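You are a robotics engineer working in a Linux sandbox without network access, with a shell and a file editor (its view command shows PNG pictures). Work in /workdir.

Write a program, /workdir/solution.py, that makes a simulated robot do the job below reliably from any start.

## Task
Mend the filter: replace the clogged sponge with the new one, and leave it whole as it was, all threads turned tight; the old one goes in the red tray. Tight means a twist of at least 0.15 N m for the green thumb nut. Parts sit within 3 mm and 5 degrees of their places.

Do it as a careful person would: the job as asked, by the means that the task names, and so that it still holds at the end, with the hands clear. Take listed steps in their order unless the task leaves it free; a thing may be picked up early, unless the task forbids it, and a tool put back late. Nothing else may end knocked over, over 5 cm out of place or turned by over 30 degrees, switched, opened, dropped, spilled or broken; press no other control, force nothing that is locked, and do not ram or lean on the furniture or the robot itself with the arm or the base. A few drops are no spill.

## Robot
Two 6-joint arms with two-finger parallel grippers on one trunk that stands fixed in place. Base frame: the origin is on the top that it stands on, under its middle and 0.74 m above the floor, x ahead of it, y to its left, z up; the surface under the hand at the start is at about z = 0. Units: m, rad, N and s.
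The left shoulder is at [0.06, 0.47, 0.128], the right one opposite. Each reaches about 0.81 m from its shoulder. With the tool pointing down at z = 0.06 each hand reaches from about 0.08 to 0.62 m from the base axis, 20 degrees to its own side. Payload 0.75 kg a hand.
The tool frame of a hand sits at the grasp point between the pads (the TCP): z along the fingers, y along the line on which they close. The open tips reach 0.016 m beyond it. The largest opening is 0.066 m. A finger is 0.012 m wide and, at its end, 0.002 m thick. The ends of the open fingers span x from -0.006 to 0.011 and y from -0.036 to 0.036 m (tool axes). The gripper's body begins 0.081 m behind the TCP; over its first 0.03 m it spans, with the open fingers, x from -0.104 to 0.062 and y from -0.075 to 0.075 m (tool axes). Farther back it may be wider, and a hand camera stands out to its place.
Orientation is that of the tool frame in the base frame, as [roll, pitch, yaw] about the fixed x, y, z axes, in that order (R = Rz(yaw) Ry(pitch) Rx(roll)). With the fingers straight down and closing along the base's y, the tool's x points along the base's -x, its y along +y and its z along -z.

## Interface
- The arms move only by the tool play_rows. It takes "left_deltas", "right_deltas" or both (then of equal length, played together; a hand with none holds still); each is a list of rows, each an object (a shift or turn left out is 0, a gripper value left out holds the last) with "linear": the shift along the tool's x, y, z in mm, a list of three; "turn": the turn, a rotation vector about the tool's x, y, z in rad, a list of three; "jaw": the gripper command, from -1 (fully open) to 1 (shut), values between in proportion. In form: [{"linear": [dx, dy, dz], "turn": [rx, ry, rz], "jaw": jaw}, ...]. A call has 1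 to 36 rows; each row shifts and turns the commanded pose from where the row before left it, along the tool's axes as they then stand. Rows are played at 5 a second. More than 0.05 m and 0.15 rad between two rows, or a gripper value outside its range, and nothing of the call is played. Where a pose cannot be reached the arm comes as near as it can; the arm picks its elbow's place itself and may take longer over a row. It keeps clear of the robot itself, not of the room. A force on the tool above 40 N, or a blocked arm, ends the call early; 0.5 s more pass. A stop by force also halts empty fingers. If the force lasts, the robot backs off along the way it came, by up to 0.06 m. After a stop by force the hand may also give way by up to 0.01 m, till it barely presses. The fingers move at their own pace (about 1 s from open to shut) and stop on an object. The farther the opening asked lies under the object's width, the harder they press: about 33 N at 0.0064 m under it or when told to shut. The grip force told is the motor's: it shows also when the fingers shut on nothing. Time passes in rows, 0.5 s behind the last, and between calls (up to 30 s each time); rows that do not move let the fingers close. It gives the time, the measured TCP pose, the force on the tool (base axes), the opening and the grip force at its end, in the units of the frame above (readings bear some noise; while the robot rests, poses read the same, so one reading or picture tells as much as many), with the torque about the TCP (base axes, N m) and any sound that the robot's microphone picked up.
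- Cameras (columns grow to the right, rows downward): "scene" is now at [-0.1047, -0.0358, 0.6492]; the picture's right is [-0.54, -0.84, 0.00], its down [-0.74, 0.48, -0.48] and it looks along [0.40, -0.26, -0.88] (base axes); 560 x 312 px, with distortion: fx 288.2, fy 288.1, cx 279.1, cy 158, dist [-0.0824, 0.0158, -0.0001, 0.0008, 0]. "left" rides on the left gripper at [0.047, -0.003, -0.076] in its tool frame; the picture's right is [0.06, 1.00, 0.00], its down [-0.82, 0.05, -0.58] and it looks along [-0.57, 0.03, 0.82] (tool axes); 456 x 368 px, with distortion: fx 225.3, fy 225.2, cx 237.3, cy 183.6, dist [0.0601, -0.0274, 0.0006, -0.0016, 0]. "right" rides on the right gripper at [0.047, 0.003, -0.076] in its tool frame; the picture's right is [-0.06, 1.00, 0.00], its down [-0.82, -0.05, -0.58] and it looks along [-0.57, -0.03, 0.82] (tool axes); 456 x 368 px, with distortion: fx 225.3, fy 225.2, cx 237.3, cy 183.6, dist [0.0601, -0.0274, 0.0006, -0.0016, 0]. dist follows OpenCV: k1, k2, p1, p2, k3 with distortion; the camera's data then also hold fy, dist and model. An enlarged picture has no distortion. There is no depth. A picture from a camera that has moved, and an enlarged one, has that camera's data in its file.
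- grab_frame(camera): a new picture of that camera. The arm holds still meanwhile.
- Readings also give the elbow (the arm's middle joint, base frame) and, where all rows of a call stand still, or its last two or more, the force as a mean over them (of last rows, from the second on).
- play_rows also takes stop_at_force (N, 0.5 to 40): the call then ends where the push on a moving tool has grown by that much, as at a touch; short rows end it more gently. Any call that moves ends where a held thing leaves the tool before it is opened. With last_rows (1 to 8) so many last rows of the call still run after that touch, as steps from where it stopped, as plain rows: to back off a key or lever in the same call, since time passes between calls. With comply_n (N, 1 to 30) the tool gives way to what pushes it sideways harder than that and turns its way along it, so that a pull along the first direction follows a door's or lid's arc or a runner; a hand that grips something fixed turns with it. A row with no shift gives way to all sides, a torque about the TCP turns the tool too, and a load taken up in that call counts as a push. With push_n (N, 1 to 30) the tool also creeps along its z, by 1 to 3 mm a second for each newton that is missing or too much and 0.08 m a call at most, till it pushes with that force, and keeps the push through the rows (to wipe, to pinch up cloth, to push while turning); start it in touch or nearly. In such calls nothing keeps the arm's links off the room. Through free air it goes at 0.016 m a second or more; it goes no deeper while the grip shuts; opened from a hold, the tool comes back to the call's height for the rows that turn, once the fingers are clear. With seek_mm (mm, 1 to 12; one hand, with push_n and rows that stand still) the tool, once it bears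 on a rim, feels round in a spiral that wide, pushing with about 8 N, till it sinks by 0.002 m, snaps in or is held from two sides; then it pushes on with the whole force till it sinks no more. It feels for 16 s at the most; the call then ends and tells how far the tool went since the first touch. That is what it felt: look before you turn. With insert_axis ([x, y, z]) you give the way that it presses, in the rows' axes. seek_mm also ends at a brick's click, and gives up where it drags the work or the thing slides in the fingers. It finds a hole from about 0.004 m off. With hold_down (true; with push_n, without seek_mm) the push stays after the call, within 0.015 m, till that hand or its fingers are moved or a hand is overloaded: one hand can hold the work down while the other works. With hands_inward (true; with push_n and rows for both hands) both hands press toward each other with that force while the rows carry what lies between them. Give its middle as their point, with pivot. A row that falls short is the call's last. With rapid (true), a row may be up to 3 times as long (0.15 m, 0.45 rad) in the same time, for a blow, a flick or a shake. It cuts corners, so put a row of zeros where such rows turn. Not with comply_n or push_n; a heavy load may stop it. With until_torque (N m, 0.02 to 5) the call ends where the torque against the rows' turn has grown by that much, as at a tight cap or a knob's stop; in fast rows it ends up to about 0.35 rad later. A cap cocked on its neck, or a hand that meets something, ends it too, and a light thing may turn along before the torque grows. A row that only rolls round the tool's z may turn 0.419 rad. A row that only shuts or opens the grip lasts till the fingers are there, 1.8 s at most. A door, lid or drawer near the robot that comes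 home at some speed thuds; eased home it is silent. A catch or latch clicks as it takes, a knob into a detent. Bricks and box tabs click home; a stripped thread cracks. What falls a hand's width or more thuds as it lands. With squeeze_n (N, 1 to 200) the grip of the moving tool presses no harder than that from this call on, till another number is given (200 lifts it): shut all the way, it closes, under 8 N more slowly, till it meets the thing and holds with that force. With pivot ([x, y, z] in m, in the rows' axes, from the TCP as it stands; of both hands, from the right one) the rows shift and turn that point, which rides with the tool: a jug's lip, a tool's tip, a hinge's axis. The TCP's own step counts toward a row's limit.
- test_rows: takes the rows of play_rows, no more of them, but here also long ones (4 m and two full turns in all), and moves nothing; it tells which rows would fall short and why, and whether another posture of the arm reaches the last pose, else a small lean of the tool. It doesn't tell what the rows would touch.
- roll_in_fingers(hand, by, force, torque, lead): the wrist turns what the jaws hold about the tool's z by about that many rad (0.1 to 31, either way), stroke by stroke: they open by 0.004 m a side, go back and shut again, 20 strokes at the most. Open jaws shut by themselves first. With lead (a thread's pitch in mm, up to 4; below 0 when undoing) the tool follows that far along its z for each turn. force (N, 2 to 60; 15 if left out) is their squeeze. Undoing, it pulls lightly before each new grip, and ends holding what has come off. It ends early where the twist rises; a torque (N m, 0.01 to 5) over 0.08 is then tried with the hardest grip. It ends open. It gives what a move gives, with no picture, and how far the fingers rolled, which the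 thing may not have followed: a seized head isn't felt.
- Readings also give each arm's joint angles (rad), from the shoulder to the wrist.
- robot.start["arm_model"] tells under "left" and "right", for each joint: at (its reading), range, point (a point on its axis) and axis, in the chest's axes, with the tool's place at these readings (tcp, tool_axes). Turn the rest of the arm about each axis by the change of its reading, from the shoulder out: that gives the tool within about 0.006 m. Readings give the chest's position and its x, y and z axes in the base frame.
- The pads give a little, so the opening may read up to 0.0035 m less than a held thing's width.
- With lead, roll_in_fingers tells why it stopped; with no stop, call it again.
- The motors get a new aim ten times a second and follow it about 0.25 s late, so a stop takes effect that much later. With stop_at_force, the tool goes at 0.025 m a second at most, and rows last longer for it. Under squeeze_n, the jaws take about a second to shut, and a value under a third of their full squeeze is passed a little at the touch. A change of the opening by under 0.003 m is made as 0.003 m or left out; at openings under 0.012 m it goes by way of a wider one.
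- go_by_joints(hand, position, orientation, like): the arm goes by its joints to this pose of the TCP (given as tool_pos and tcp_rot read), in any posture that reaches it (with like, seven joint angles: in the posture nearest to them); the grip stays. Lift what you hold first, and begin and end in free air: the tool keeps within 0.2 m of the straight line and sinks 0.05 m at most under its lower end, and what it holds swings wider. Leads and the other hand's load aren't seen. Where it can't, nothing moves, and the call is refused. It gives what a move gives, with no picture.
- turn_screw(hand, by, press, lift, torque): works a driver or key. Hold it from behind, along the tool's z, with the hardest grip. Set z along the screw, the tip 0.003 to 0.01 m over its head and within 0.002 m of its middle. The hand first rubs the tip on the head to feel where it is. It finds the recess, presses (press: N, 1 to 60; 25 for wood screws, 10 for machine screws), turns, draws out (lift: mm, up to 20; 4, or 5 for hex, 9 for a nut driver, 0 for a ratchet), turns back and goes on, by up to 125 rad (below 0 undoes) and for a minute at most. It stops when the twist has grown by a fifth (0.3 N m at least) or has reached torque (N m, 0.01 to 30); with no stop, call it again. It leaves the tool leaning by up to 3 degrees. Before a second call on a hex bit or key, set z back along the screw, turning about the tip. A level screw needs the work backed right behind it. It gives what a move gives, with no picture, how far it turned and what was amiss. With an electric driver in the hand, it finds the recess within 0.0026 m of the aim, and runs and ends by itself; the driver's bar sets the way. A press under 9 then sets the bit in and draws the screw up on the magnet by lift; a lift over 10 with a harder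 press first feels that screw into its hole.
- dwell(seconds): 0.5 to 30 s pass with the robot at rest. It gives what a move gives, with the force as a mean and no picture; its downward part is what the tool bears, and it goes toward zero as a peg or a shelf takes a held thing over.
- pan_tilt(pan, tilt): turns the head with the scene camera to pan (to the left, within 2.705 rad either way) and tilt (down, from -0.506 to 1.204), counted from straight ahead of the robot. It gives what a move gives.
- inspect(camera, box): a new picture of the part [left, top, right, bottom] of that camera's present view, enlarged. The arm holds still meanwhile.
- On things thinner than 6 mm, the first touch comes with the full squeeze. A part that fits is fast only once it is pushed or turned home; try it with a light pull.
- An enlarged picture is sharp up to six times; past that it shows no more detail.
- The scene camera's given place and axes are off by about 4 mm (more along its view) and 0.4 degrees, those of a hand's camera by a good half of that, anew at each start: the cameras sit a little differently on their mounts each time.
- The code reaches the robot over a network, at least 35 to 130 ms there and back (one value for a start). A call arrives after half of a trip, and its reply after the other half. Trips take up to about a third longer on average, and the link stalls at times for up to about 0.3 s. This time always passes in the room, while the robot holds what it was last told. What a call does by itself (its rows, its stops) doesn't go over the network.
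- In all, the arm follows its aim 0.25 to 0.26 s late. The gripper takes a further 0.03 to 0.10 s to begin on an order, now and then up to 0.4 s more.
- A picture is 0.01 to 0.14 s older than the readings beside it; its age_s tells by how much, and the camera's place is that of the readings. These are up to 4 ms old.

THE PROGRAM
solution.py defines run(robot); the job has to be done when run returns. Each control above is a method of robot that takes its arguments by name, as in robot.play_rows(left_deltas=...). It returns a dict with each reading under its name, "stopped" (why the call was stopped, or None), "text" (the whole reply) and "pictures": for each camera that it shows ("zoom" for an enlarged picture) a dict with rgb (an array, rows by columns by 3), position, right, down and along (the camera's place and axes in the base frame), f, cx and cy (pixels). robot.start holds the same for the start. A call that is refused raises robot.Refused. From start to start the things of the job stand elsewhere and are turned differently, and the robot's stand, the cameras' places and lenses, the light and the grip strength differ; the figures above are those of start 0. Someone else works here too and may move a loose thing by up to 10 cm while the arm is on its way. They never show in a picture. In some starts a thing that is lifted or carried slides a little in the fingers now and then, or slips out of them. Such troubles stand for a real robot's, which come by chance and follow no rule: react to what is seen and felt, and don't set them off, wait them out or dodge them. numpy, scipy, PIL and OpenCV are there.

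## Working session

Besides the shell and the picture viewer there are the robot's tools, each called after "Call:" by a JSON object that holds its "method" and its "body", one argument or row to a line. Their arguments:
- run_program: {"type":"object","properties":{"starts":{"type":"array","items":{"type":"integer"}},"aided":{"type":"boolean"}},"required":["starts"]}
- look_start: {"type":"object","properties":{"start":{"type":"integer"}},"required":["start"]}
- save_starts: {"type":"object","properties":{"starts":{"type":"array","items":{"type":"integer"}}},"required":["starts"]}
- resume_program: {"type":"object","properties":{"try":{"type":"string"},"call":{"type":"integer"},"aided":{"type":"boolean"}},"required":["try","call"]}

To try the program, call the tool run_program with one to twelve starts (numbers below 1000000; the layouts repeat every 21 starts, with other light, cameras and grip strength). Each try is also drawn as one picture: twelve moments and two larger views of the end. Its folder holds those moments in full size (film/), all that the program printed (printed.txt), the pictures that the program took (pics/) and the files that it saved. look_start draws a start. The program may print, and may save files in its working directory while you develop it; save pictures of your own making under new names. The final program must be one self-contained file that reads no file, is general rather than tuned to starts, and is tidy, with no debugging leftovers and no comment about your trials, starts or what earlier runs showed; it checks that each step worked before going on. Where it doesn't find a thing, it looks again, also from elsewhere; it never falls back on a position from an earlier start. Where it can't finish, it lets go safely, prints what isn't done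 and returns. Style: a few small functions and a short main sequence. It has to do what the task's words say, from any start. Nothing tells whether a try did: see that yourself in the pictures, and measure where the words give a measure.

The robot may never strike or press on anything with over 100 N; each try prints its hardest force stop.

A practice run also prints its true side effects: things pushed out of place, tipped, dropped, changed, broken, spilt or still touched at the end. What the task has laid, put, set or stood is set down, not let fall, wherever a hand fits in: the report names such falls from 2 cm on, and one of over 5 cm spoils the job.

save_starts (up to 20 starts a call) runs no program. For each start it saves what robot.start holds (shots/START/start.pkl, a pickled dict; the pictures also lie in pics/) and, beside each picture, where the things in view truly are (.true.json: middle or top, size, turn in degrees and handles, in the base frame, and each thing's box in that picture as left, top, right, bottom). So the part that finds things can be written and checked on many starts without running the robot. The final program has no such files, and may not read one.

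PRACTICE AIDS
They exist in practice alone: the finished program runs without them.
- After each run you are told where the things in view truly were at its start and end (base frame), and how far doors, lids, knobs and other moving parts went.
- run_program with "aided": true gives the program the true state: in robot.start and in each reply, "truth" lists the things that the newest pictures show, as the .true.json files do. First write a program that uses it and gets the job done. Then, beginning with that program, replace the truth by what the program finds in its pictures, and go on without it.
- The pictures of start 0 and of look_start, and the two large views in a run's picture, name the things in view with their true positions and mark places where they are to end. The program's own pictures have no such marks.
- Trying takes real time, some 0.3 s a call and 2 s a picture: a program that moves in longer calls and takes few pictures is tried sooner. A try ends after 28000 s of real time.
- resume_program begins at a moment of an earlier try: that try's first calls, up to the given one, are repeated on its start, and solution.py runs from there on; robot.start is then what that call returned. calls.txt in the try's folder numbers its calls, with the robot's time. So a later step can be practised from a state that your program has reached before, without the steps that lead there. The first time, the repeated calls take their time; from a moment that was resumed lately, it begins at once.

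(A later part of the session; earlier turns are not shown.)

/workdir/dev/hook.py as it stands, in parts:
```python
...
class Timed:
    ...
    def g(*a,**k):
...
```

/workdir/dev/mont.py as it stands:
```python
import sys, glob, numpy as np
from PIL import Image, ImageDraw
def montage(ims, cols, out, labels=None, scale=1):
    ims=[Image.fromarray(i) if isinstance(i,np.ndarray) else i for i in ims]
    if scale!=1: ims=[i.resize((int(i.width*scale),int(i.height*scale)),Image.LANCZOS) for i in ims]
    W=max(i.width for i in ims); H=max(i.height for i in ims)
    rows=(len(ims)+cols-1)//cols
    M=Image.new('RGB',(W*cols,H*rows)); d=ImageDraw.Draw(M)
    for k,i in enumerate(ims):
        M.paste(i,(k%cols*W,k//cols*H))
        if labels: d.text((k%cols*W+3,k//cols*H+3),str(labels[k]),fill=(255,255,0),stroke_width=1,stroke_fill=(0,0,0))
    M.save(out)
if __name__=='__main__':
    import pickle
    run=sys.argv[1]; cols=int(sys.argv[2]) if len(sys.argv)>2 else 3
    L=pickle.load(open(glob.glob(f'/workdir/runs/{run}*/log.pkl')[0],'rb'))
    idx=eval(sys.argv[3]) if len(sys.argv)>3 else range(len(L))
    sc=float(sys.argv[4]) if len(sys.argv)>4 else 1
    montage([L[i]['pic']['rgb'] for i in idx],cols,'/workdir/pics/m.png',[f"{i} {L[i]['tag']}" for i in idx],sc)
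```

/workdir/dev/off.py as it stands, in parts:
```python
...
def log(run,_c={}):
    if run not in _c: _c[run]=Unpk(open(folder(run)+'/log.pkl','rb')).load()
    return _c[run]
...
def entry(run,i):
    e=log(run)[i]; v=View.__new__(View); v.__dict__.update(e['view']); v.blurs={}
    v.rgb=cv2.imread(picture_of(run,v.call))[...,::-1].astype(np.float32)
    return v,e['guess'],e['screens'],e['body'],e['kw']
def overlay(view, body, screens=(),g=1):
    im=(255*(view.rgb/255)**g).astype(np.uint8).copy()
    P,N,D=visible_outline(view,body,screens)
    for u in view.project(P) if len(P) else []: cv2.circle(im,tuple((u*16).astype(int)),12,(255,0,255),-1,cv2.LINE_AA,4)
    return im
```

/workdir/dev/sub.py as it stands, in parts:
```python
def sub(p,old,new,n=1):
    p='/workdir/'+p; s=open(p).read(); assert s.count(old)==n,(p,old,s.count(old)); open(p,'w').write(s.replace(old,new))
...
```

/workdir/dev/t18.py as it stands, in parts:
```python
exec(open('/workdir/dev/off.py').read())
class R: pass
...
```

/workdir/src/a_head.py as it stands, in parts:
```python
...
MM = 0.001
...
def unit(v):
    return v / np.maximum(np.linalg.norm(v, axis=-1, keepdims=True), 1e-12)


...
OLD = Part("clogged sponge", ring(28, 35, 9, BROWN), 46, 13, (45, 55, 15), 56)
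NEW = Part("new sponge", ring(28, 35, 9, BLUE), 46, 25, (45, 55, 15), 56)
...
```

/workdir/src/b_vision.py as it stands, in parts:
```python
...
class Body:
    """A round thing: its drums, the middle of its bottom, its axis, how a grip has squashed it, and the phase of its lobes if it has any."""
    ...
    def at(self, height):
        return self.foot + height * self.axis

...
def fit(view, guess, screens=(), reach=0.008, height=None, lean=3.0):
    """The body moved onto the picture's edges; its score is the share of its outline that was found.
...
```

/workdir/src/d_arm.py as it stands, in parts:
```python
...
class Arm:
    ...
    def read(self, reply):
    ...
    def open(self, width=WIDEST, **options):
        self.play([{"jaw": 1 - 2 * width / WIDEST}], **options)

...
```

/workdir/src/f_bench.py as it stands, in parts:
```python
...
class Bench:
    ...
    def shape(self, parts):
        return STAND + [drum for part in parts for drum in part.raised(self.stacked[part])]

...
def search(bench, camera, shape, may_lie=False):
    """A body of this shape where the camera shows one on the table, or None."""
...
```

```bash
cd /workdir; cat dev/hook.py dev/t22.py dev/tr.sh dev/sum.py dev/sub.py
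```

```text
# ======== dev hook
import re, pickle, time, traceback, io
np.set_printoptions(precision=1, suppress=True, linewidth=200)
LOG=[]; G=globals(); CUR={'n':0,'depth':0,'truth':None,'clock':0,'t0':time.time()}
TR=open('trace.txt','w')
def say(*a): print(f"{CUR['n']:4d}"+' '*CUR['depth'],*a,file=TR,flush=True)
class Pk(pickle.Pickler):
    def persistent_id(s,o):
        if isinstance(o,type) and G.get(o.__name__) is o: return o.__name__
        if isinstance(o,Part): return next(k for k in ('OLD','NEW','WHITE','CARBON','COVER','NUT','PIPE') if G[k] is o)
        if o is NUT.shape: return 'NUTSHAPE'
        if isinstance(o,Timed): return 'ROBOT'
NUTSHAPE=NUT.shape; Arm.snapped=False; Body.lobes=None
class Unpk(pickle.Unpickler):
    def persistent_load(s,k): return G[k]
def dump(o,path):
    with open(path,'wb') as f: Pk(f).dump(o)
STD = ('clock','left_','right_','chest','head pan','right joints','left joints','stops so far','hardest press')
class Timed:
    def __init__(s,r): s.r=r; s.start=r.start; s.Refused=r.Refused; s.f=open('times.txt','w')
    def __getattr__(s,name):
        def call(**k):
            t=time.time(); CUR['n']+=1; r=getattr(s.r,name)(**k); c=r.get('clock',CUR['clock'])
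            s.f.write(f"{CUR['n']} {name} real {time.time()-t:.1f} sim {c-CUR['clock']:.1f} at {c}\n"); s.f.flush(); CUR['clock']=c
            if r.get('truth'): CUR['truth']=r['truth']
            if name=='play_rows':
                x=[l[:150] for l in r['text'].split('\n') if not l.startswith(STD)]
                h='left_' if 'left_deltas' in k else 'right_'
                if x: say('>>',np.array(r[h+'tool_pos'])*1000,r[h+'ft_force'],r[h+'gripper_width'],r[h+'grip_force'],len(k[h+'deltas']),[re.sub(r'; the commanded.*| \(\w+ hand\)|stopped in ','',y) for y in x])
            return r
        return call
_vi=View.__init__
def _vi2(s,*a,**k): _vi(s,*a,**k); s.call=CUR['n']
View.__init__=_vi2
_fit=fit
def fit(view, guess, screens=(), **kw):
    b=_fit(view,guess,screens,**kw); who=traceback.extract_stack()[-2].name
    LOG.append(dict(tag=f'{who} {b.score:.2f}',view={k:v for k,v in view.__dict__.items() if k not in ('rgb','blurs')},guess=guess.moved(np.zeros(3)),body=b,screens=list(screens),kw=kw))
    say(f'fit#{len(LOG)-1} {who} {b.score:.2f} moved {(b.middle()-guess.middle())*1000} lean {np.degrees(b.axis[:2])} foot {b.foot*1000}')
    return b
def short(x):
    if isinstance(x,Part): return x.name
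    if isinstance(x,Arm): return x.side
    if isinstance(x,np.ndarray) and x.shape==(3,): return str(x*1000)
    if isinstance(x,(float,int,str)): return f'{x:.3g}' if isinstance(x,float) else str(x)
    return getattr(x,'__name__','')
def truth_line(*names):
    if CUR['truth']: say('TRUTH',' '.join(f"{t['name'].split()[-2][:3]}{t['name'].split()[-1][:3]}{[round(c*1000) for c in t['centre']]}y{t['yaw']:.0f}t{t['tilt']}" for t in CUR['truth'] if 'centre' in t and any(n in t['name'] for n in names))); CUR['truth']=None
KEY={'thumb nut':'nut','outlet pipe':'pipe','cover':'cover','orange basket':'orange','white basket':'white','new sponge':'new','clogged sponge':'clogged'}
def wrap(name,after=None,owner=None):
    f=getattr(owner,name) if owner else G[name]
    def g(*a,**k):
        if after is None: say(name,*filter(None,map(short,a)),f"t={CUR['clock']:.0f}/{time.time()-CUR['t0']:.0f}")
        CUR['depth']+=1
        try: r=f(*a,**k)
        except Trouble as e:
            if not hasattr(e,'told'): e.told=1; say('!!TROUBLE',name,e)
            raise
        finally: CUR['depth']-=1
        if after: after(r,*a)
        return r
    setattr(owner,name,g) if owner else G.__setitem__(name,g)
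for n in 'look_round survey take steady pull_off unscrew ease_off lift set_down slip_on screw_down regroup find_part in_tray leave'.split(): wrap(n)
st=lambda a:f'pos {a.pos*1000} F {np.array(a.reply[a.side+"_ft_force"])} tz {a.twist}'
wrap('pinch',lambda r,a,p:say('pinch',a.opening,a.squeeze,st(a)))
wrap('lower',lambda r,a,foot,*x:say('lowered',(a.carried().foot-foot)*1000,st(a)))
wrap('see_load',lambda r,a,v:(say('load',a.load.foot*1000,np.degrees(a.load.axis[:2]),a.opening,a.squeeze),truth_line(KEY[a.part.name],'stand')))
wrap('see_seat',lambda r,b,a,p:(say(f'seat {b.stacked[p]*1000:.1f}'),truth_line(KEY[p.name],'stand')))
wrap('see_part',lambda r,b,a,p:truth_line(KEY[p.name],'stand'))
wrap('settle',lambda r,a,pos,*x:say('settled',(a.pos-pos)*1000),Arm)
wrap('bear',lambda r,a,f,*x:say('bear',f,st(a)),Arm)
wrap('roll',lambda r,a,by,*x:(abs(by)<.3 or a.opening<.04) and say(f'roll {by:.3f} {r} q {a.q[5]:.3f}',st(a)),Arm)
wrap('learn',lambda r,a,s:say('learnt',a.anchor*1000,np.degrees(a.offsets)),Arm)
wrap('pull',lambda r,a,d,l:CUR.get('verbose') and say('pull',a.side,round(d,1),st(a)),Arm)
_persist=persist
def persist(bench,part,goal):
    k=STEPS.index((part,goal)); whole,bench.head.whole=bench.head.whole,None; dump((k,bench),f"state{CUR['n']}.pkl"); bench.head.whole=whole
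    say('==== STEP',k,part.name,goal.__name__); CUR['verbose']=part is PIPE; dump(LOG,'log.pkl'); _persist(bench,part,goal)
RESUME=None; STOP=None
_run=run
def run(robot):
    robot=G['ROBOT']=Timed(robot)
    try:
        if RESUME is None and STOP is None: return _run(robot)
        if RESUME:
            k,bench=Unpk(open(RESUME,'rb')).load(); CUR['n']=int(RESUME.split('state')[-1][:-4])
        else: k,bench=0,Bench(robot); look_round(bench)
        for step in STEPS[k:STOP]: persist(bench,*step)
        if STOP is None: leave(bench)
    finally:
        say('END',f"t={CUR['clock']:.0f}/{time.time()-CUR['t0']:.0f}"); dump(LOG,'log.pkl')
import sys,glob,re,numpy as np,collections
num=lambda s:np.array([float(x) for x in s.replace(',',' ').split()])
out=collections.defaultdict(list)
for run in sys.argv[1:]:
  for d in sorted(glob.glob(f'/workdir/runs/{run}_start*')):
    for c in open(d+'/trace.txt').read().split('==== STEP ')[1:]:
      name=c.split('\n')[0]
      for s in c.split('slip_on ')[1:]:
        head=float(re.search(r'\] (\S+) t=',s)[1]); s=s.split('lowered')[0]; u=np.array([np.cos(head),np.sin(head)]); R=np.array([u,[-u[1],u[0]]]); errs=[]
        for m in re.finditer(r'best_fit \S+ moved \[[^]]*\] lean \[([^]]*)\] foot \[([^]]*)\]\n.* load .*\n.*TRUTH filsta\[([^]]*)\]\S+ \w+\[([^]]*)\].*\n.*\n.*see_filter \S+ moved \[[^]]*\] lean \[([^]]*)\] foot \[([^]]*)\]',s):
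            ll,lf,ts,tp,sl,sf=map(num,m.groups()); half=tp[2]-lf[2]
            load=lf[:2]+np.radians(ll)*min(25,max(5,half)); stand=sf[:2]+np.radians(sl)*170
            errs.append(np.r_[R@((load-stand)-(tp-ts)[:2])])
        if len(errs)==2: out[name].append((d.split('/')[-1],np.r_[errs[0],errs[1]]))
for k,v in out.items():
    E=np.array([e for _,e in v]); print(k,len(v),'mean',E.mean(0).round(1),'sd',E.std(0).round(1),'max',np.abs(E).max(0).round(1))
    if 'sponge' in k: print(' '.join(f"{n[2:3]}_{n[9:]}:{e[0]:.1f},{e[2]:.1f}" for n,e in v))
#!/bin/bash
# tr.sh [run glob] : condensed trace of the last run
cd /workdir; d=$(ls -d runs/${1:-*} | tail -1); echo $d; cat $d/printed.txt | tail -8 | cut -c1-300
grep -vE "${2:-fit#[0-9]+ (see_filter|see_on_rod) 0\.[6-9]|settled}" $d/trace.txt | sed -E 's/ +/ /g; s/\[ /[/g; s/; the commanded pose is now the measured one//' | cut -c1-150
# sum.py RUN : one short report for each start of a run
import sys,glob,re
for d in sorted(glob.glob(f'/workdir/runs/{sys.argv[1]}_start*'),key=lambda p:int(p.split('start')[-1])):
    T=open(d+'/trace.txt').read(); L=T.split('\n'); n=int(d.split('start')[-1])
    tw=[float(x) for x in re.findall(r'roll 0\.015 .* tz (\S+)',T)]
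    heard=[(int(l.split()[0]),l.split('heard: ')[1][:14].strip("']")) for l in L if 'heard' in l]
    low=sorted((float(m[2]),m[1],m[0]) for m in re.findall(r'fit#(\d+) (see_filter|see_on_rod|see_part) (\S+)',T))[:2]
    print(n,f'(L{n%21})',L[-2].split(None,1)[1],'tw',len(tw),tw[-3:],heard,low)
    step=''
    for l in L:
        if 'STEP' in l: step=l.split('STEP')[1]
        if 'TROUBLE' in l: print('    ',step,'|',re.sub(' +',' ',l)[:130])
def sub(p,old,new,n=1):
    p='/workdir/'+p; s=open(p).read(); assert s.count(old)==n,(p,old,s.count(old)); open(p,'w').write(s.replace(old,new))
def cut(p,start,end,new):
    p='/workdir/'+p; s=open(p).read(); assert s.count(start)==1,(p,start,s.count(start)); i=s.index(start); j=s.index(end,i+1) if end else len(s); open(p,'w').write(s[:i]+new+s[j:])
```

```bash
cd /workdir; python3 - <<'E'
exec(open('/workdir/dev/sub.py').read())
sub('dev/t22.py',"        head=float(re.search(r'\\] (\\S+) t=',s)[1]);","        if not re.search(r'\\] (\\S+) t=',s): continue\n        head=float(re.search(r'\\] (\\S+) t=',s)[1]);")
E
python3 dev/t22.py 031 034 039; dev/tr.sh 040_start21 | awk '/STEP 6/,/STEP 7/' | head -120
```

```text
6 new sponge rod 20 mean [ 3.3 -0.1  3.4 -0.1] sd [1.9 0.4 1.  0.4] max [5.7 1.  5.3 0.8]
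1_1:3.3,3.5 1_14:5.7,4.3 1_2:3.9,3.8 1_2:-3.6,1.4 1_4:4.5,4.7 1_5:3.0,2.9 1_6:2.6,4.1 1_8:4.3,3.6 1_9:2.7,2.4 4_12:3.6,2.3 4_13:2.3,2.7 4_15:0.8,1.3 4_16:5.6,3.4 4_17:3.9,4.7 4_18:4.2,5.3 4_18:3.9,3.9 4_19:3.9,3.3 4_4:4.6,4.2 9_0:3.1,3.4 9_3:2.7,3.0
7 white basket rod 17 mean [ 0.6 -0.1  1.3  0.2] sd [0.9 0.6 1.1 0.4] max [2.  1.5 3.1 1.1]
8 orange basket rod 17 mean [ 1.  -0.1  0.7 -0.1] sd [1.  0.6 1.  0.7] max [3.1 1.5 3.3 1.8]
9 cover rod 17 mean [ 0.4  0.  -0.   0.2] sd [0.4 0.4 1.  0.8] max [1.1 1.2 1.9 1.8]
10 thumb nut rod 17 mean [ 0.7 -0.2  1.3 -0.1] sd [1.2 0.7 1.3 1. ] max [2.6 1.9 3.5 1.7]
11 outlet pipe rod 18 mean [-0.1  0.2  0.4 -0.1] sd [1.1 0.6 1.  0.8] max [2.1 1.2 1.9 1.7]
 305 ==== STEP 6 new sponge rod
 305 take new sponge t=515/674
 307 fit#132 best_fit 1.00 moved [-6.6 -9.6 -1.3] lean [0.8 -0.1] foot [217.4 -270.8 -1.3]
 309 fit#133 best_fit 0.96 moved [0.5 -0.4 -0.8] lean [0.8 0.4] foot [217.5 -271.4 -0.8]
 311 >> [206.5 -264.2 32.4] [0.1, 2.5, 0.4] 0.0512 0.1 1 ['row 1: the held thing left the tool']
 312 pinch 0.0512 0.1 pos [216.9 -266.8 33.5] F [0.4 3.1 0.8] tz -0.05
 312 lift right new sponge t=529/683
 314 fit#134 best_fit 0.23 moved [1.8 1.1 5.4] lean [1.4 -1.2] foot [219. -271.7 71.9]
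 314 fit#135 best_fit 0.09 moved [0.9 0.9 -2.1] lean [-2.6 -2.5] foot [219.9 -271.3 56.5]
 314 fit#136 best_fit 0.23 moved [-1.9 0.7 -2.9] lean [1.5 -1.1] foot [215.2 -272.3 71.7]
 314 fit#137 best_fit 0.10 moved [0.9 1.2 5.9] lean [-1.8 -3.7] foot [219.7 -270.3 56.5]
 314 load [20.2 0. 27.7] [-40.5 -0. ] 0.0512 0.1
 314 !!TROUBLE lift the new sponge is not seen in the fingers
 314 regroup new sponge t=532/686
 319 fit#138 search 0.59 moved [1.9 -5.4 -5.1] lean [-0.2 -0. ] foot [124.8 -280.3 -5.1]
 319 fit#139 search 0.60 moved [2.1 -5.6 -5.4] lean [-0.2 -0. ] foot [125. -280.5 -5.4]
 319 set_down right [-25. -130. 0.] 0.175 t=540/694
 322 fit#140 best_fit 0.29 moved [1.9 -7.4 -6.1] lean [-3.8 0.3] foot [-17.8 -139.7 59.4]
 322 fit#141 best_fit 0.33 moved [3.3 -7.4 1.4] lean [-3.5 1.1] foot [-16.5 -140.1 59. ]
 322 fit#142 best_fit 0.30 moved [2. -5.9 4.5] lean [-1.9 3.9] foot [-18.5 -139.8 78.1]
 322 fit#143 best_fit 0.25 moved [-8.2 7.6 2.4] lean [3.8 -0.9] foot [-31.4 -124.2 52. ]
 322 load [20.2 0. 27.7] [-40.5 -0. ] 0.0512 0.1
 325 lowered [0.6 -0.3 -1.2] pos [-29.9 -131.2 32.6] F [-1. 0.8 2.5] tz -0.09
 328 fit#144 best_fit 0.03 moved [19.4 11. 1. ] lean [0.1 0. ] foot [-5.6 -119. 1. ]
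 328 !!TROUBLE see_part the new sponge is not seen where it was
 328 regroup new sponge t=561/705
 334 fit#145 search 0.58 moved [1.8 -5.3 -4.9] lean [-0.2 -0. ] foot [124.8 -280.2 -4.9]
 334 fit#146 search 0.59 moved [2. -5.4 -5.2] lean [-0.2 -0. ] foot [124.9 -280.3 -5.2]
 334 find_part new sponge t=572/714
 337 fit#147 search 0.86 moved [-0.8 -0. -4.9] lean [-0.5 0.1] foot [221.9 -260.1 -4.9]
 337 fit#148 search 0.87 moved [-0.8 -0. -4.9] lean [-0.5 0.1] foot [221.9 -260.1 -4.9]
 338 fit#149 see_on_rod 0.15 moved [-0.5 -0.9 -0.3] lean [-0.9 0.1] foot [124.4 -281.3 72.7]
 338 take new sponge t=576/718
 341 fit#150 best_fit 1.00 moved [-3. -9.9 -1.6] lean [-0.2 -0.3] foot [218.8 -269.8 -1.6]
 343 fit#151 best_fit 0.91 moved [-0.8 -0.1 -0.9] lean [-0.1 -0.6] foot [218.1 -269.7 -0.9]
 345 >> [224.3 -266.4 38.4] [2.1, 0.6, -1.6] 0.0498 1.4 1 ['row 1: the held thing left the tool']
 346 pinch 0.051 1.0 pos [219.2 -274.6 32.5] F [-1.1 -1.9 -0.8] tz -0.02
 346 lift right new sponge t=595/729
 348 fit#152 best_fit 0.81 moved [-0.9 1.7 -0.2] lean [-0.3 -1.3] foot [213.7 -269.8 64.2]
 348 load [18.5 -0.6 29.6] [-39.5 1.1] 0.051 1.2
 348 slip_on right [124.5 -280.4 46. ] 3.49 t=598/732
 350 fit#153 best_fit 0.86 moved [-0.9 0.5 0.5] lean [-0.3 -0.5] foot [124.2 -281.8 207.9]
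 350 load [17.7 -1.4 29.7] [-39.5 1.2] 0.0509 0.6
 353 fit#156 best_fit 0.81 moved [-0.1 0.1 -0.1] lean [-0.4 -0.7] foot [123.7 -283.9 193.5]
 353 load [17.7 -1.6 29.8] [-39.5 1.2] 0.0509 0.7
 356 >> [126.6 -271.2 81.9] [1.0, 0.3, 2.7] 0.0511 0.2 27 ['heard: thud']
 357 lowered [-3.3 -0.2 -2. ] pos [132.3 -280.6 68. ] F [0.3 -0.3 2.9] tz -0.03
 360 fit#159 see_filter 0.48 moved [-8.5 -4.2 -1. ] lean [0.6 -0.7] foot [118.6 -285.3 -1. ]
 360 fit#161 see_on_rod 0.20 moved [0.6 1. -0.3] lean [1.6 0.6] foot [116.8 -286.5 48.2]
 360 !!TROUBLE see_seat the new sponge is not seen straight on the rod
 360 regroup new sponge t=621/750
 368 fit#162 search 0.61 moved [2.1 -5.5 -5.4] lean [-0.2 -0.1] foot [125. -280.4 -5.4]
 368 fit#163 search 0.60 moved [2.2 -5.6 -5.6] lean [-0.2 -0.1] foot [125.1 -280.5 -5.6]
 368 find_part new sponge t=638/763
 371 fit#164 search 0.89 moved [2.8 -1.5 -4.9] lean [-0.5 -0. ] foot [215.5 -246.5 -4.9]
 371 fit#165 search 0.89 moved [2.8 -1.5 -5. ] lean [-0.5 0. ] foot [215.6 -246.6 -5. ]
 372 fit#166 see_on_rod 0.17 moved [-0. -1.6 0.4] lean [-0.7 -0.1] foot [124.9 -282. 70.4]
 372 take new sponge t=642/766
 375 fit#167 best_fit 1.00 moved [-2.8 -9.7 -1.5] lean [-0.1 -0.2] foot [212.5 -256.1 -1.5]
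 377 fit#168 best_fit 0.89 moved [-0.5 -0.6 -1. ] lean [-0.2 -0.6] foot [212.1 -256.5 -1. ]
 380 >> [219.1 -253. 39.2] [1.3, 0.0, 0.3] 0.0484 0.9 1 ['row 1: the held thing left the tool']
 381 pinch 0.05 0.8 pos [214.4 -260.7 33.2] F [0.6 -0.8 -0.4] tz 0.05
 381 lift right new sponge t=662/777
 383 fit#169 best_fit 0.80 moved [-1.2 2.2 -0.4] lean [-0.5 -1.4] foot [210.4 -254.1 64.8]
 383 load [18.2 -0.3 30.1] [-39.6 0.4] 0.05 0.6
 383 slip_on right [124.6 -280.5 46. ] 3.49 t=666/780
 385 fit#170 best_fit 0.80 moved [-0.9 0.7 -0.1] lean [-0.3 -0.5] foot [122.5 -281.7 207.3]
 385 load [17.9 -1.3 30.6] [-39.6 0.5] 0.05 0.1
 387 fit#173 best_fit 0.81 moved [0.1 0. -0.3] lean [0.2 -0.5] foot [122.9 -284.9 191.3]
 387 load [18.2 -1.2 30.8] [-39.5 0.4] 0.05 1.0
 391 lowered [-1.9 -1.8 -0.6] pos [128.4 -283.9 71.9] F [0.7 1.3 2.4] tz 0.06
 394 seat 44.3
 396 ==== STEP 7 white basket rod
```

```bash
cd /workdir; cat dev/off.py; grep -n -A14 "slip_on" runs/039_start0/trace.txt | head -24 | cut -c1-170
```

```text
import pickle,json,sys,glob,time
sys.path.insert(0,'/workdir/dev')
from mont import montage
exec(''.join(open(f).read() for f in sorted(glob.glob('/workdir/src/[a-y]_*.py'))))
np.set_printoptions(precision=2,suppress=True,linewidth=200)
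NUTSHAPE=NUT.shape; Body.lobes=None
class Unpk(pickle.Unpickler):
    def persistent_load(s,k): return globals().get(k)
def folder(run): return sorted(glob.glob(f'/workdir/runs/{run}*' if '_' not in run else f'/workdir/runs/{run.split("_")[0]}_start{run.split("_")[1]}'))[0]
def log(run,_c={}):
    if run not in _c: _c[run]=Unpk(open(folder(run)+'/log.pkl','rb')).load()
    return _c[run]
def picture_of(run,call):
    calls=[int(l.split()[0]) for l in open(folder(run)+'/times.txt') if l.split()[1] in ('grab_frame','inspect')]
    pics=sorted(glob.glob(folder(run)+'/pics/*.png'),key=lambda p:int(p.split('/')[-1].split('_')[0]))
    return pics[calls.index(call)-len(calls)]
def entry(run,i):
    e=log(run)[i]; v=View.__new__(View); v.__dict__.update(e['view']); v.blurs={}
    v.rgb=cv2.imread(picture_of(run,v.call))[...,::-1].astype(np.float32)
    return v,e['guess'],e['screens'],e['body'],e['kw']
def overlay(view, body, screens=(),g=1):
    im=(255*(view.rgb/255)**g).astype(np.uint8).copy()
    P,N,D=visible_outline(view,body,screens)
    for u in view.project(P) if len(P) else []: cv2.circle(im,tuple((u*16).astype(int)),12,(255,0,255),-1,cv2.LINE_AA,4)
    return im
1041: 564 slip_on right [ 115.8 -283.7   46. ] 5.41 t=943/1180
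1042- 567   fit#700 best_fit 0.85 moved [ 1.1  1.  -0. ] lean [-0.5 -0.7] foot [ 118.5 -284.4  208.2]
1043- 567  load [19.9  0.9 28.1] [-40.6  -0.1] 0.051 0.8
1044- 567  TRUTH filsta[121, -278, 86]y-87t0 newspo[117, -281, 226]y112t1
1045- 567  fit#701 see_filter 0.84 moved [4.4 4.2 0.4] lean [0.3 0. ] foot [ 119.7 -279.6    0.4]
1046- 567  fit#702 see_filter 0.82 moved [-0.1  0.1  0.1] lean [0.3 0.1] foot [ 119.5 -279.5    0.5]
1047- 570  settled [-0.  -0.2 -0.2]
1048- 571   fit#703 best_fit 0.86 moved [ 0.1 -0.   0.7] lean [ 0.4 -0.3] foot [ 120.7 -279.4  191. ]
1049- 571  load [19.4  1.  27.7] [-40.8  -0.2] 0.051 1.5
1050- 571  TRUTH filsta[121, -278, 86]y-87t0 newspo[119, -276, 209]y112t0
1051- 571  fit#704 see_filter 0.79 moved [0.2 0.2 0.8] lean [0.1 0. ] foot [ 120.1 -279.3    0.8]
1052- 571  fit#705 see_filter 0.79 moved [-0.2  0.2  0.3] lean [0.1 0. ] foot [ 120.  -279.2    1.1]
1053- 576  settled [-0.3 -0.3 -0.1]
1054- 578  lowered [ 1.3 -1.5 -1.3] pos [ 116.7 -276.5   70. ] F [-0.6  1.   5.1] tz 0.02
1055- 581   fit#706 see_filter 0.77 moved [ 1.  -1.6 -1. ] lean [-0.1  0.4] foot [ 121.3 -281.2   -1. ]
--
1089: 617 slip_on right [ 114.8 -282.9   81. ] 1.22 t=1045/1264
1090- 619   fit#719 best_fit 0.81 moved [-0.2  0.2  0.3] lean [-0.  -0.6] foot [ 114.8 -281.3  206.1]
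1091- 619  load [ 4.5 -0.3 24.6] [-13.9  -0.4] 0.0534 22.6
1092- 619  TRUTH filsta[121, -278, 86]y-87t0 rinbas[114, -278, 219]y-155t0
1093- 619  fit#720 see_filter 0.86 moved [ 5.9  0.8 -1. ] lean [-0.  -0.9] foot [ 120.7 -280.7   -1. ]
1094- 619  fit#721 see_filter 0.67 moved [ 0.2  0.3 -0.7] lean [ 0. -1.] foot [ 120.8 -280.1   -1.7]
1095- 625  settled [ 0.2 -0.4  0.4]
1096- 626   fit#722 best_fit 0.84 moved [-0.1  0.1 -0.2] lean [ 0.  -1.5] foot [ 121.  -283.6  188.5]
```

```bash
cd /workdir; cat > dev/t23.py <<'E'
exec(open('/workdir/dev/off.py').read())
num=lambda s:np.array([float(x) for x in s.replace(',',' ').split()])
cases=[]
for run in ('031','034','039'):
  for d in sorted(glob.glob(f'/workdir/runs/{run}_start*')):
    name=run+'_'+d.split('start')[-1]
    for c in open(d+'/trace.txt').read().split('==== STEP ')[1:]:
      if not c.startswith('6 '): continue
      for s in c.split('slip_on ')[1:]:
        if not re.search(r'\] (\S+) t=',s): continue
        head=float(re.search(r'\] (\S+) t=',s)[1]); s=s.split('lowered')[0]; u=np.array([np.cos(head),np.sin(head)]); R=np.array([u,[-u[1],u[0]]])
        for k,m in enumerate(re.finditer(r'fit#(\d+) best_fit .*\n.* load .*\n.*TRUTH filsta\[([^]]*)\]\S+ \w+\[([^]]*)\].*\n.*\n.*fit#(\d+) see_filter',s)):
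            cases.append((name,k,int(m[1]),int(m[4]),num(m[2]),num(m[3]),R))
print(len(cases))
E_={}
for name,k,i,j,ts,tp,R in cases:
    try: E_[name,i]=entry(name,i),log(name)[j]['body']
    except Exception as e: print(name,e)
def trial(sx,dy):
    out=[]
    for name,k,i,j,ts,tp,R in cases:
        if (name,i) not in E_: continue
        (v,g,scr,b,kw),stand=E_[name,i]
        f=scr[0]; y=f.axes[:,1]; x=np.cross(y,g.axis)
        sy=(f.opening+dy*MM)/0.056 if dy is not None else 1
        g2=Body(NEW.shape,g.foot,g.axis,np.eye(3)+(sy-1)*np.outer(y,y)+(sx-1)*np.outer(x,x))
        s=fit(v,g2,scr,**kw)
        err=np.r_[R@((s.at(0.0175)-stand.at(0.17))[:2]*1000-(tp-ts)[:2]), s.at(0.0175)[2]*1000-stand.foot[2]*1000-tp[2]]
        out.append(np.r_[k,err,s.score])
    out=np.array(out)
    for k in (0,1):
        o=out[out[:,0]==k][:,1:]; print(sx,dy,k,'mean',o.mean(0),'med',np.median(o,0),'sd',o.std(0))
if __name__=='__main__':
  for sx,dy in [(1,2),(1,0),(1,1),(1,-1),(1.04,0),(1.04,2),(0.96,0),(1,None)]: trial(sx,dy)
E
python3 dev/t23.py
```

```text
40
1 2 0 mean [ 3.3  -0.04 -1.37  0.83] med [ 3.64 -0.04 -1.64  0.83] sd [1.92 0.39 1.28 0.04]
1 2 1 mean [ 3.47 -0.03 -1.4   0.82] med [ 3.46  0.04 -1.56  0.81] sd [1.   0.41 0.64 0.04]
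1 0 0 mean [ 1.79 -0.04 -0.83  0.71] med [ 2.24 -0.2  -0.94  0.69] sd [1.87 0.54 1.27 0.06]
1 0 1 mean [ 1.76 -0.12 -0.86  0.7 ] med [ 1.89 -0.11 -1.02  0.7 ] sd [1.24 0.52 0.62 0.06]
1 1 0 mean [ 2.54 -0.03 -1.04  0.79] med [ 2.6  -0.04 -1.16  0.79] sd [1.91 0.36 1.33 0.05]
1 1 1 mean [ 2.53 -0.02 -1.06  0.78] med [ 2.46  0.05 -1.26  0.79] sd [0.99 0.42 0.72 0.06]
1 -1 0 mean [ 0.67 -0.22 -0.56  0.68] med [ 1.34 -0.23 -0.65  0.68] sd [2.01 0.58 1.17 0.04]
1 -1 1 mean [ 0.94  0.06 -0.72  0.68] med [ 1.34 -0.   -0.73  0.68] sd [1.99 0.77 0.73 0.04]
1.04 0 0 mean [ 2.11 -0.17 -0.86  0.7 ] med [ 2.65 -0.25 -1.22  0.69] sd [1.77 0.55 1.16 0.03]
1.04 0 1 mean [ 2.21 -0.02 -0.94  0.69] med [ 2.77 -0.1  -0.94  0.69] sd [1.74 0.66 0.68 0.03]
1.04 2 0 mean [ 4.06 -0.04 -1.41  0.83] med [ 4.31 -0.03 -1.6   0.83] sd [1.94 0.36 1.3  0.05]
1.04 2 1 mean [ 4.22 -0.03 -1.46  0.81] med [ 4.13  0.01 -1.63  0.81] sd [0.99 0.4  0.69 0.05]
0.96 0 0 mean [ 1.08 -0.01 -0.74  0.75] med [ 1.19 -0.11 -0.88  0.75] sd [1.88 0.39 1.3  0.06]
0.96 0 1 mean [ 1.19 -0.05 -0.76  0.74] med [ 1.26 -0.04 -1.02  0.74] sd [0.94 0.47 0.74 0.07]
1 None 0 mean [ 7.96 -0.2  -2.58  0.68] med [ 8.41 -0.25 -2.75  0.68] sd [2.47 0.44 1.27 0.04]
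1 None 1 mean [ 8.   -0.23 -2.58  0.68] med [ 8.17 -0.2  -2.85  0.67] sd [1.74 0.47 0.68 0.04]
```

```bash
cd /workdir; python3 - <<'E'
import json,glob
f=sorted(glob.glob('shots/1/**/*scene*.true.json',recursive=True))[0]
for t in json.load(open(f)) if isinstance(json.load(open(f)),list) else json.load(open(f)).get('things',[]): print({k:v for k,v in t.items() if k in('name','size','centre')})
E
cat > dev/t24.py <<'E'
__name__='x'
exec(open('/workdir/dev/t23.py').read())
for sx,dy in [(0.96,1),(0.96,2),(0.93,0),(0.93,1),(0.93,2),(0.98,2),(1,3)]: trial(sx,dy)
ims=[]
for name,k,i,j,ts,tp,R in cases[1:24:4]:
    (v,g,scr,b,kw),stand=E_[name,i]
    ims.append(overlay(v,b,scr))
print([im.shape for im in ims])
h=min(im.shape[0] for im in ims)
big=np.hstack([cv2.resize(im,None,fx=700/im.shape[0],fy=700/im.shape[0]) for im in ims[:3]])
cv2.imwrite('/tmp/o.png',big[...,::-1])
E
python3 dev/t24.py
```

```text
{'name': 'filter stand', 'centre': [0.251, -0.09, 0.086], 'size': [0.108, 0.108, 0.172]}
{'name': 'green gravel basket', 'centre': [0.251, -0.09, 0.033], 'size': [0.056, 0.056, 0.026]}
{'name': 'new sponge', 'centre': [0.116, -0.13, 0.018], 'size': [0.056, 0.056, 0.035]}
{'name': 'white ring basket', 'centre': [0.251, -0.09, 0.094], 'size': [0.056, 0.056, 0.026]}
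{'name': 'orange carbon basket', 'centre': [0.251, -0.09, 0.12], 'size': [0.056, 0.056, 0.026]}
{'name': 'filter cover', 'centre': [0.251, -0.09, 0.138], 'size': [0.058, 0.058, 0.01]}
{'name': 'green thumb nut', 'centre': [0.251, -0.09, 0.15], 'size': [0.036, 0.036, 0.014]}
{'name': 'outlet pipe', 'centre': [0.251, -0.09, 0.186], 'size': [0.022, 0.022, 0.05]}
{'name': 'clogged sponge', 'centre': [0.251, -0.09, 0.063], 'size': [0.056, 0.056, 0.035]}
{'name': 'tower scrap', 'size': [0.144, 0.114]}
{'name': 'leaflet', 'centre': [0.422, -0.455, 0.133], 'size': [0.42, 0.193, 0.265]}
40
0.96 1 0 mean [ 1.67 -0.02 -0.96  0.82] med [ 1.86  0.   -1.06  0.82] sd [1.93 0.37 1.3  0.05]
0.96 1 1 mean [ 1.85 -0.01 -1.02  0.82] med [ 1.81  0.07 -1.21  0.82] sd [1.03 0.39 0.71 0.04]
0.96 2 0 mean [ 2.49 -0.05 -1.31  0.81] med [ 2.73 -0.06 -1.67  0.81] sd [1.88 0.4  1.24 0.04]
0.96 2 1 mean [ 2.67 -0.02 -1.35  0.8 ] med [ 2.59  0.07 -1.49  0.79] sd [1.   0.42 0.63 0.04]
0.93 0 0 mean [ 0.44  0.02 -0.65  0.8 ] med [ 0.48 -0.06 -0.71  0.8 ] sd [1.92 0.36 1.27 0.05]
0.93 0 1 mean [ 0.53 -0.01 -0.67  0.79] med [ 0.58 -0.   -0.88  0.79] sd [0.96 0.43 0.74 0.05]
0.93 1 0 mean [ 1.02 -0.02 -0.9   0.82] med [ 1.26 -0.02 -1.01  0.81] sd [1.89 0.39 1.25 0.04]
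0.93 1 1 mean [ 1.21  0.   -0.96  0.82] med [ 1.14  0.09 -1.16  0.81] sd [0.99 0.4  0.66 0.05]
0.93 2 0 mean [ 1.95 -0.05 -1.25  0.79] med [ 2.15 -0.07 -1.59  0.79] sd [1.88 0.41 1.22 0.04]
0.93 2 1 mean [ 2.15 -0.02 -1.31  0.78] med [ 2.04  0.03 -1.52  0.77] sd [1.   0.43 0.59 0.05]
0.98 2 0 mean [ 2.88 -0.05 -1.34  0.82] med [ 3.18 -0.05 -1.62  0.81] sd [1.9  0.39 1.26 0.04]
0.98 2 1 mean [ 3.06 -0.02 -1.37  0.81] med [ 3.02  0.04 -1.53  0.81] sd [1.   0.41 0.63 0.04]
1 3 0 mean [ 4.13 -0.08 -1.68  0.79] med [ 4.38 -0.14 -2.02  0.8 ] sd [1.82 0.41 1.17 0.04]
1 3 1 mean [ 4.36 -0.07 -1.75  0.79] med [ 4.27 -0.01 -1.99  0.79] sd [1.   0.42 0.6  0.04]
[(373, 456, 3), (373, 456, 3), (373, 456, 3), (373, 456, 3), (373, 456, 3), (373, 456, 3)]
```

View /tmp/o.png

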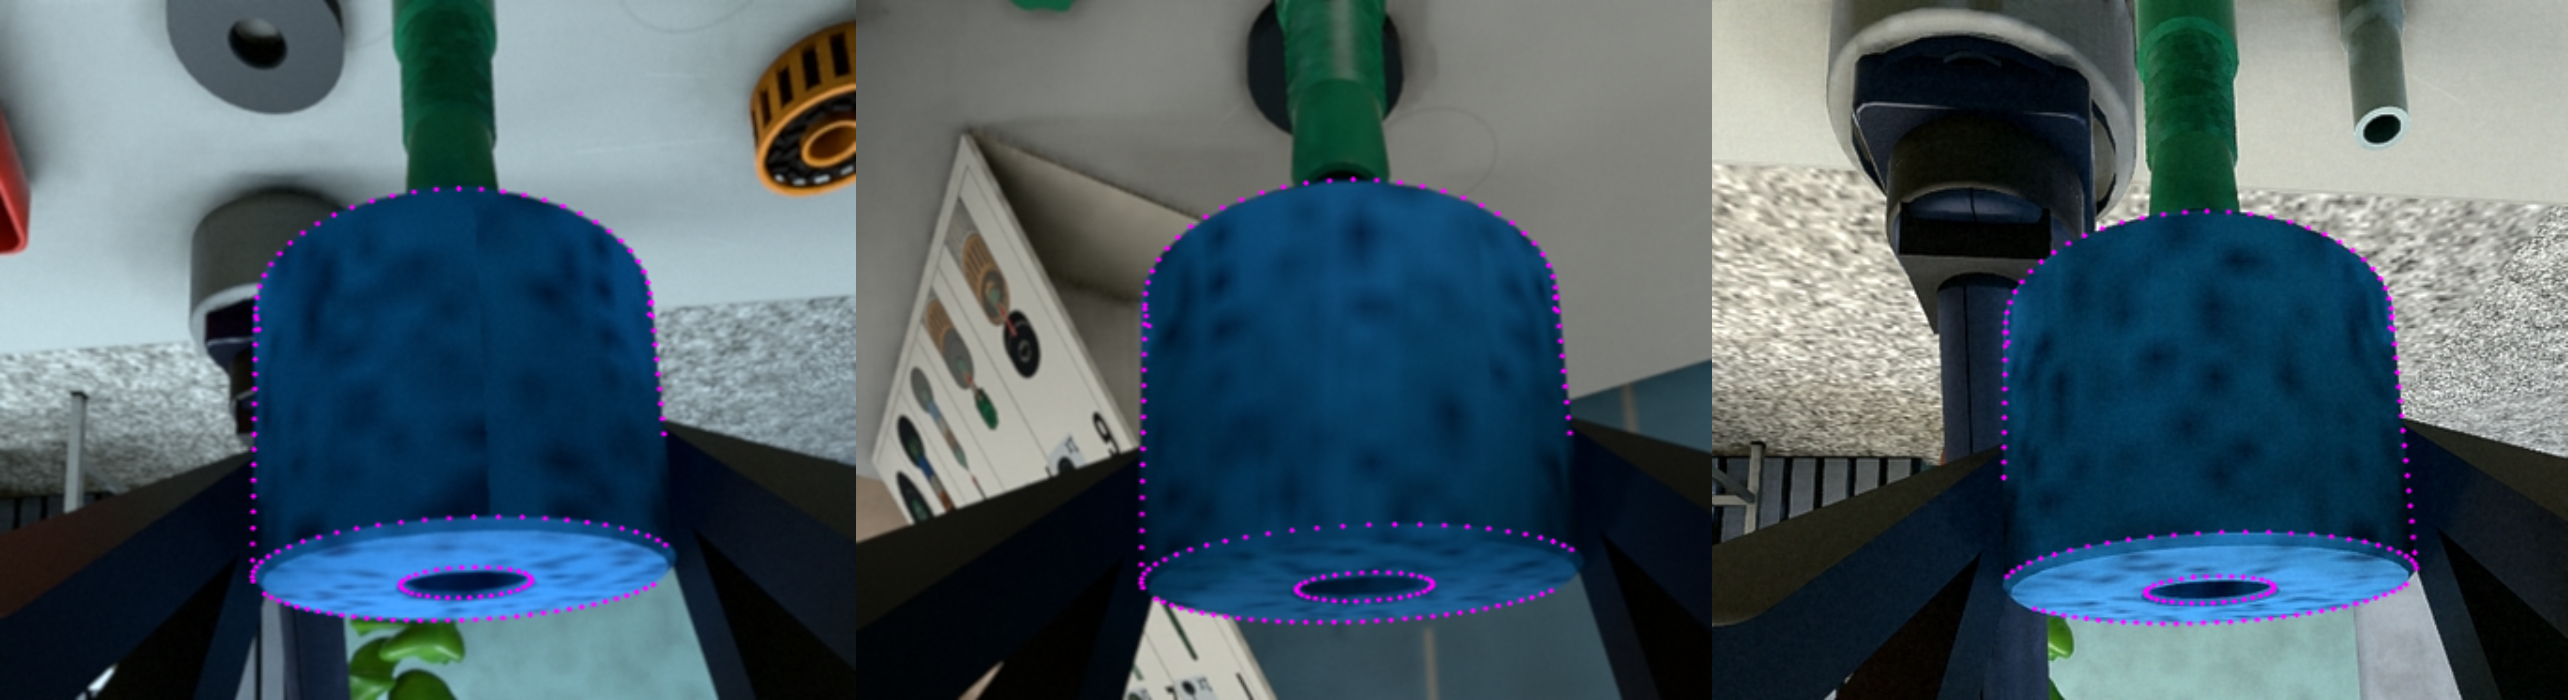

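```bash
cd /workdir; cat > dev/t25.py <<'E'
exec(open('/workdir/dev/off.py').read())
num=lambda s:np.array([float(x) for x in s.replace(',',' ').split()])
cases=[]
for run in ('031','034','039'):
  for d in sorted(glob.glob(f'/workdir/runs/{run}_start*')):
    name=run+'_'+d.split('start')[-1]
    for c in open(d+'/trace.txt').read().split('==== STEP ')[1:]:
      if not c.startswith('5 '): continue
      for m in re.finditer(r'fit#(\d+) best_fit .*\n.* load .*\n.*TRUTH .*closp\w*\[([^]]*)\]',c):
            try: cases.append((name,entry(name,int(m[1])),num(m[2])))
            except Exception as e: print(name,e)
print(len(cases),sorted(round(c[1][2][0].opening*1000,1) for c in cases))
for fx,dy in [(0,2),(0,0),(1,2),(1,1),(1,0),(.5,1),(.25,1),(0.75,0)]:
    out=[]
    for name,(v,g,scr,b,kw),tp in cases:
        f=scr[0]; y=f.axes[:,1]; x=np.cross(y,g.axis); sy=(f.opening+dy*MM)/0.056; sx=1+fx*(sy-1)
        s=fit(v,Body(OLD.shape,g.foot,g.axis,np.eye(3)+(sy-1)*np.outer(y,y)+(sx-1)*np.outer(x,x)),scr,**kw)
        u=unit(f.axes[:,2]*[1,1,0]); e=s.at(0.0175)*1000-tp
        out.append([e@u,e[2],s.score])
    out=np.array(out); print(fx,dy,out.mean(0),out.std(0),out[:,2].min())
ims=[overlay(v,b,scr,0.6) for _,(v,g,scr,b,kw),_ in cases[0:12:4]]
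cv2.imwrite('/tmp/o.png',np.hstack([cv2.resize(im,None,fx=500/im.shape[0],fy=500/im.shape[0]) for im in ims])[...,::-1])
E
python3 dev/t25.py
```

```text
36 [47.4, 47.4, 47.5, 47.5, 47.7, 47.7, 47.7, 47.7, 47.7, 47.7, 47.8, 47.8, 48.0, 48.0, 48.1, 48.1, 48.1, 48.1, 48.2, 48.2, 48.3, 48.3, 48.6, 48.6, 48.6, 48.6, 49.0, 49.0, 49.0, 49.2, 49.3, 49.3, 49.6, 49.6, 50.0, 50.0]
0 2 [1.96 0.14 0.79] [3.19 1.16 0.08] 0.6554054054054054
0 0 [0.66 0.4  0.73] [3.4  1.13 0.07] 0.575
1 2 [0.53 0.22 0.76] [3.39 1.15 0.08] 0.6027397260273972
1 1 [-0.9   0.43  0.78] [3.21 1.14 0.1 ] 0.5911949685534591
1 0 [-1.79  0.63  0.79] [3.65 1.2  0.1 ] 0.5849056603773585
0.5 1 [0.04 0.38 0.79] [3.22 1.16 0.08] 0.6666666666666666
0.25 1 [0.56 0.35 0.78] [3.21 1.16 0.08] 0.625
0.75 0 [-1.26  0.54  0.77] [3.27 1.17 0.09] 0.5962732919254659
```

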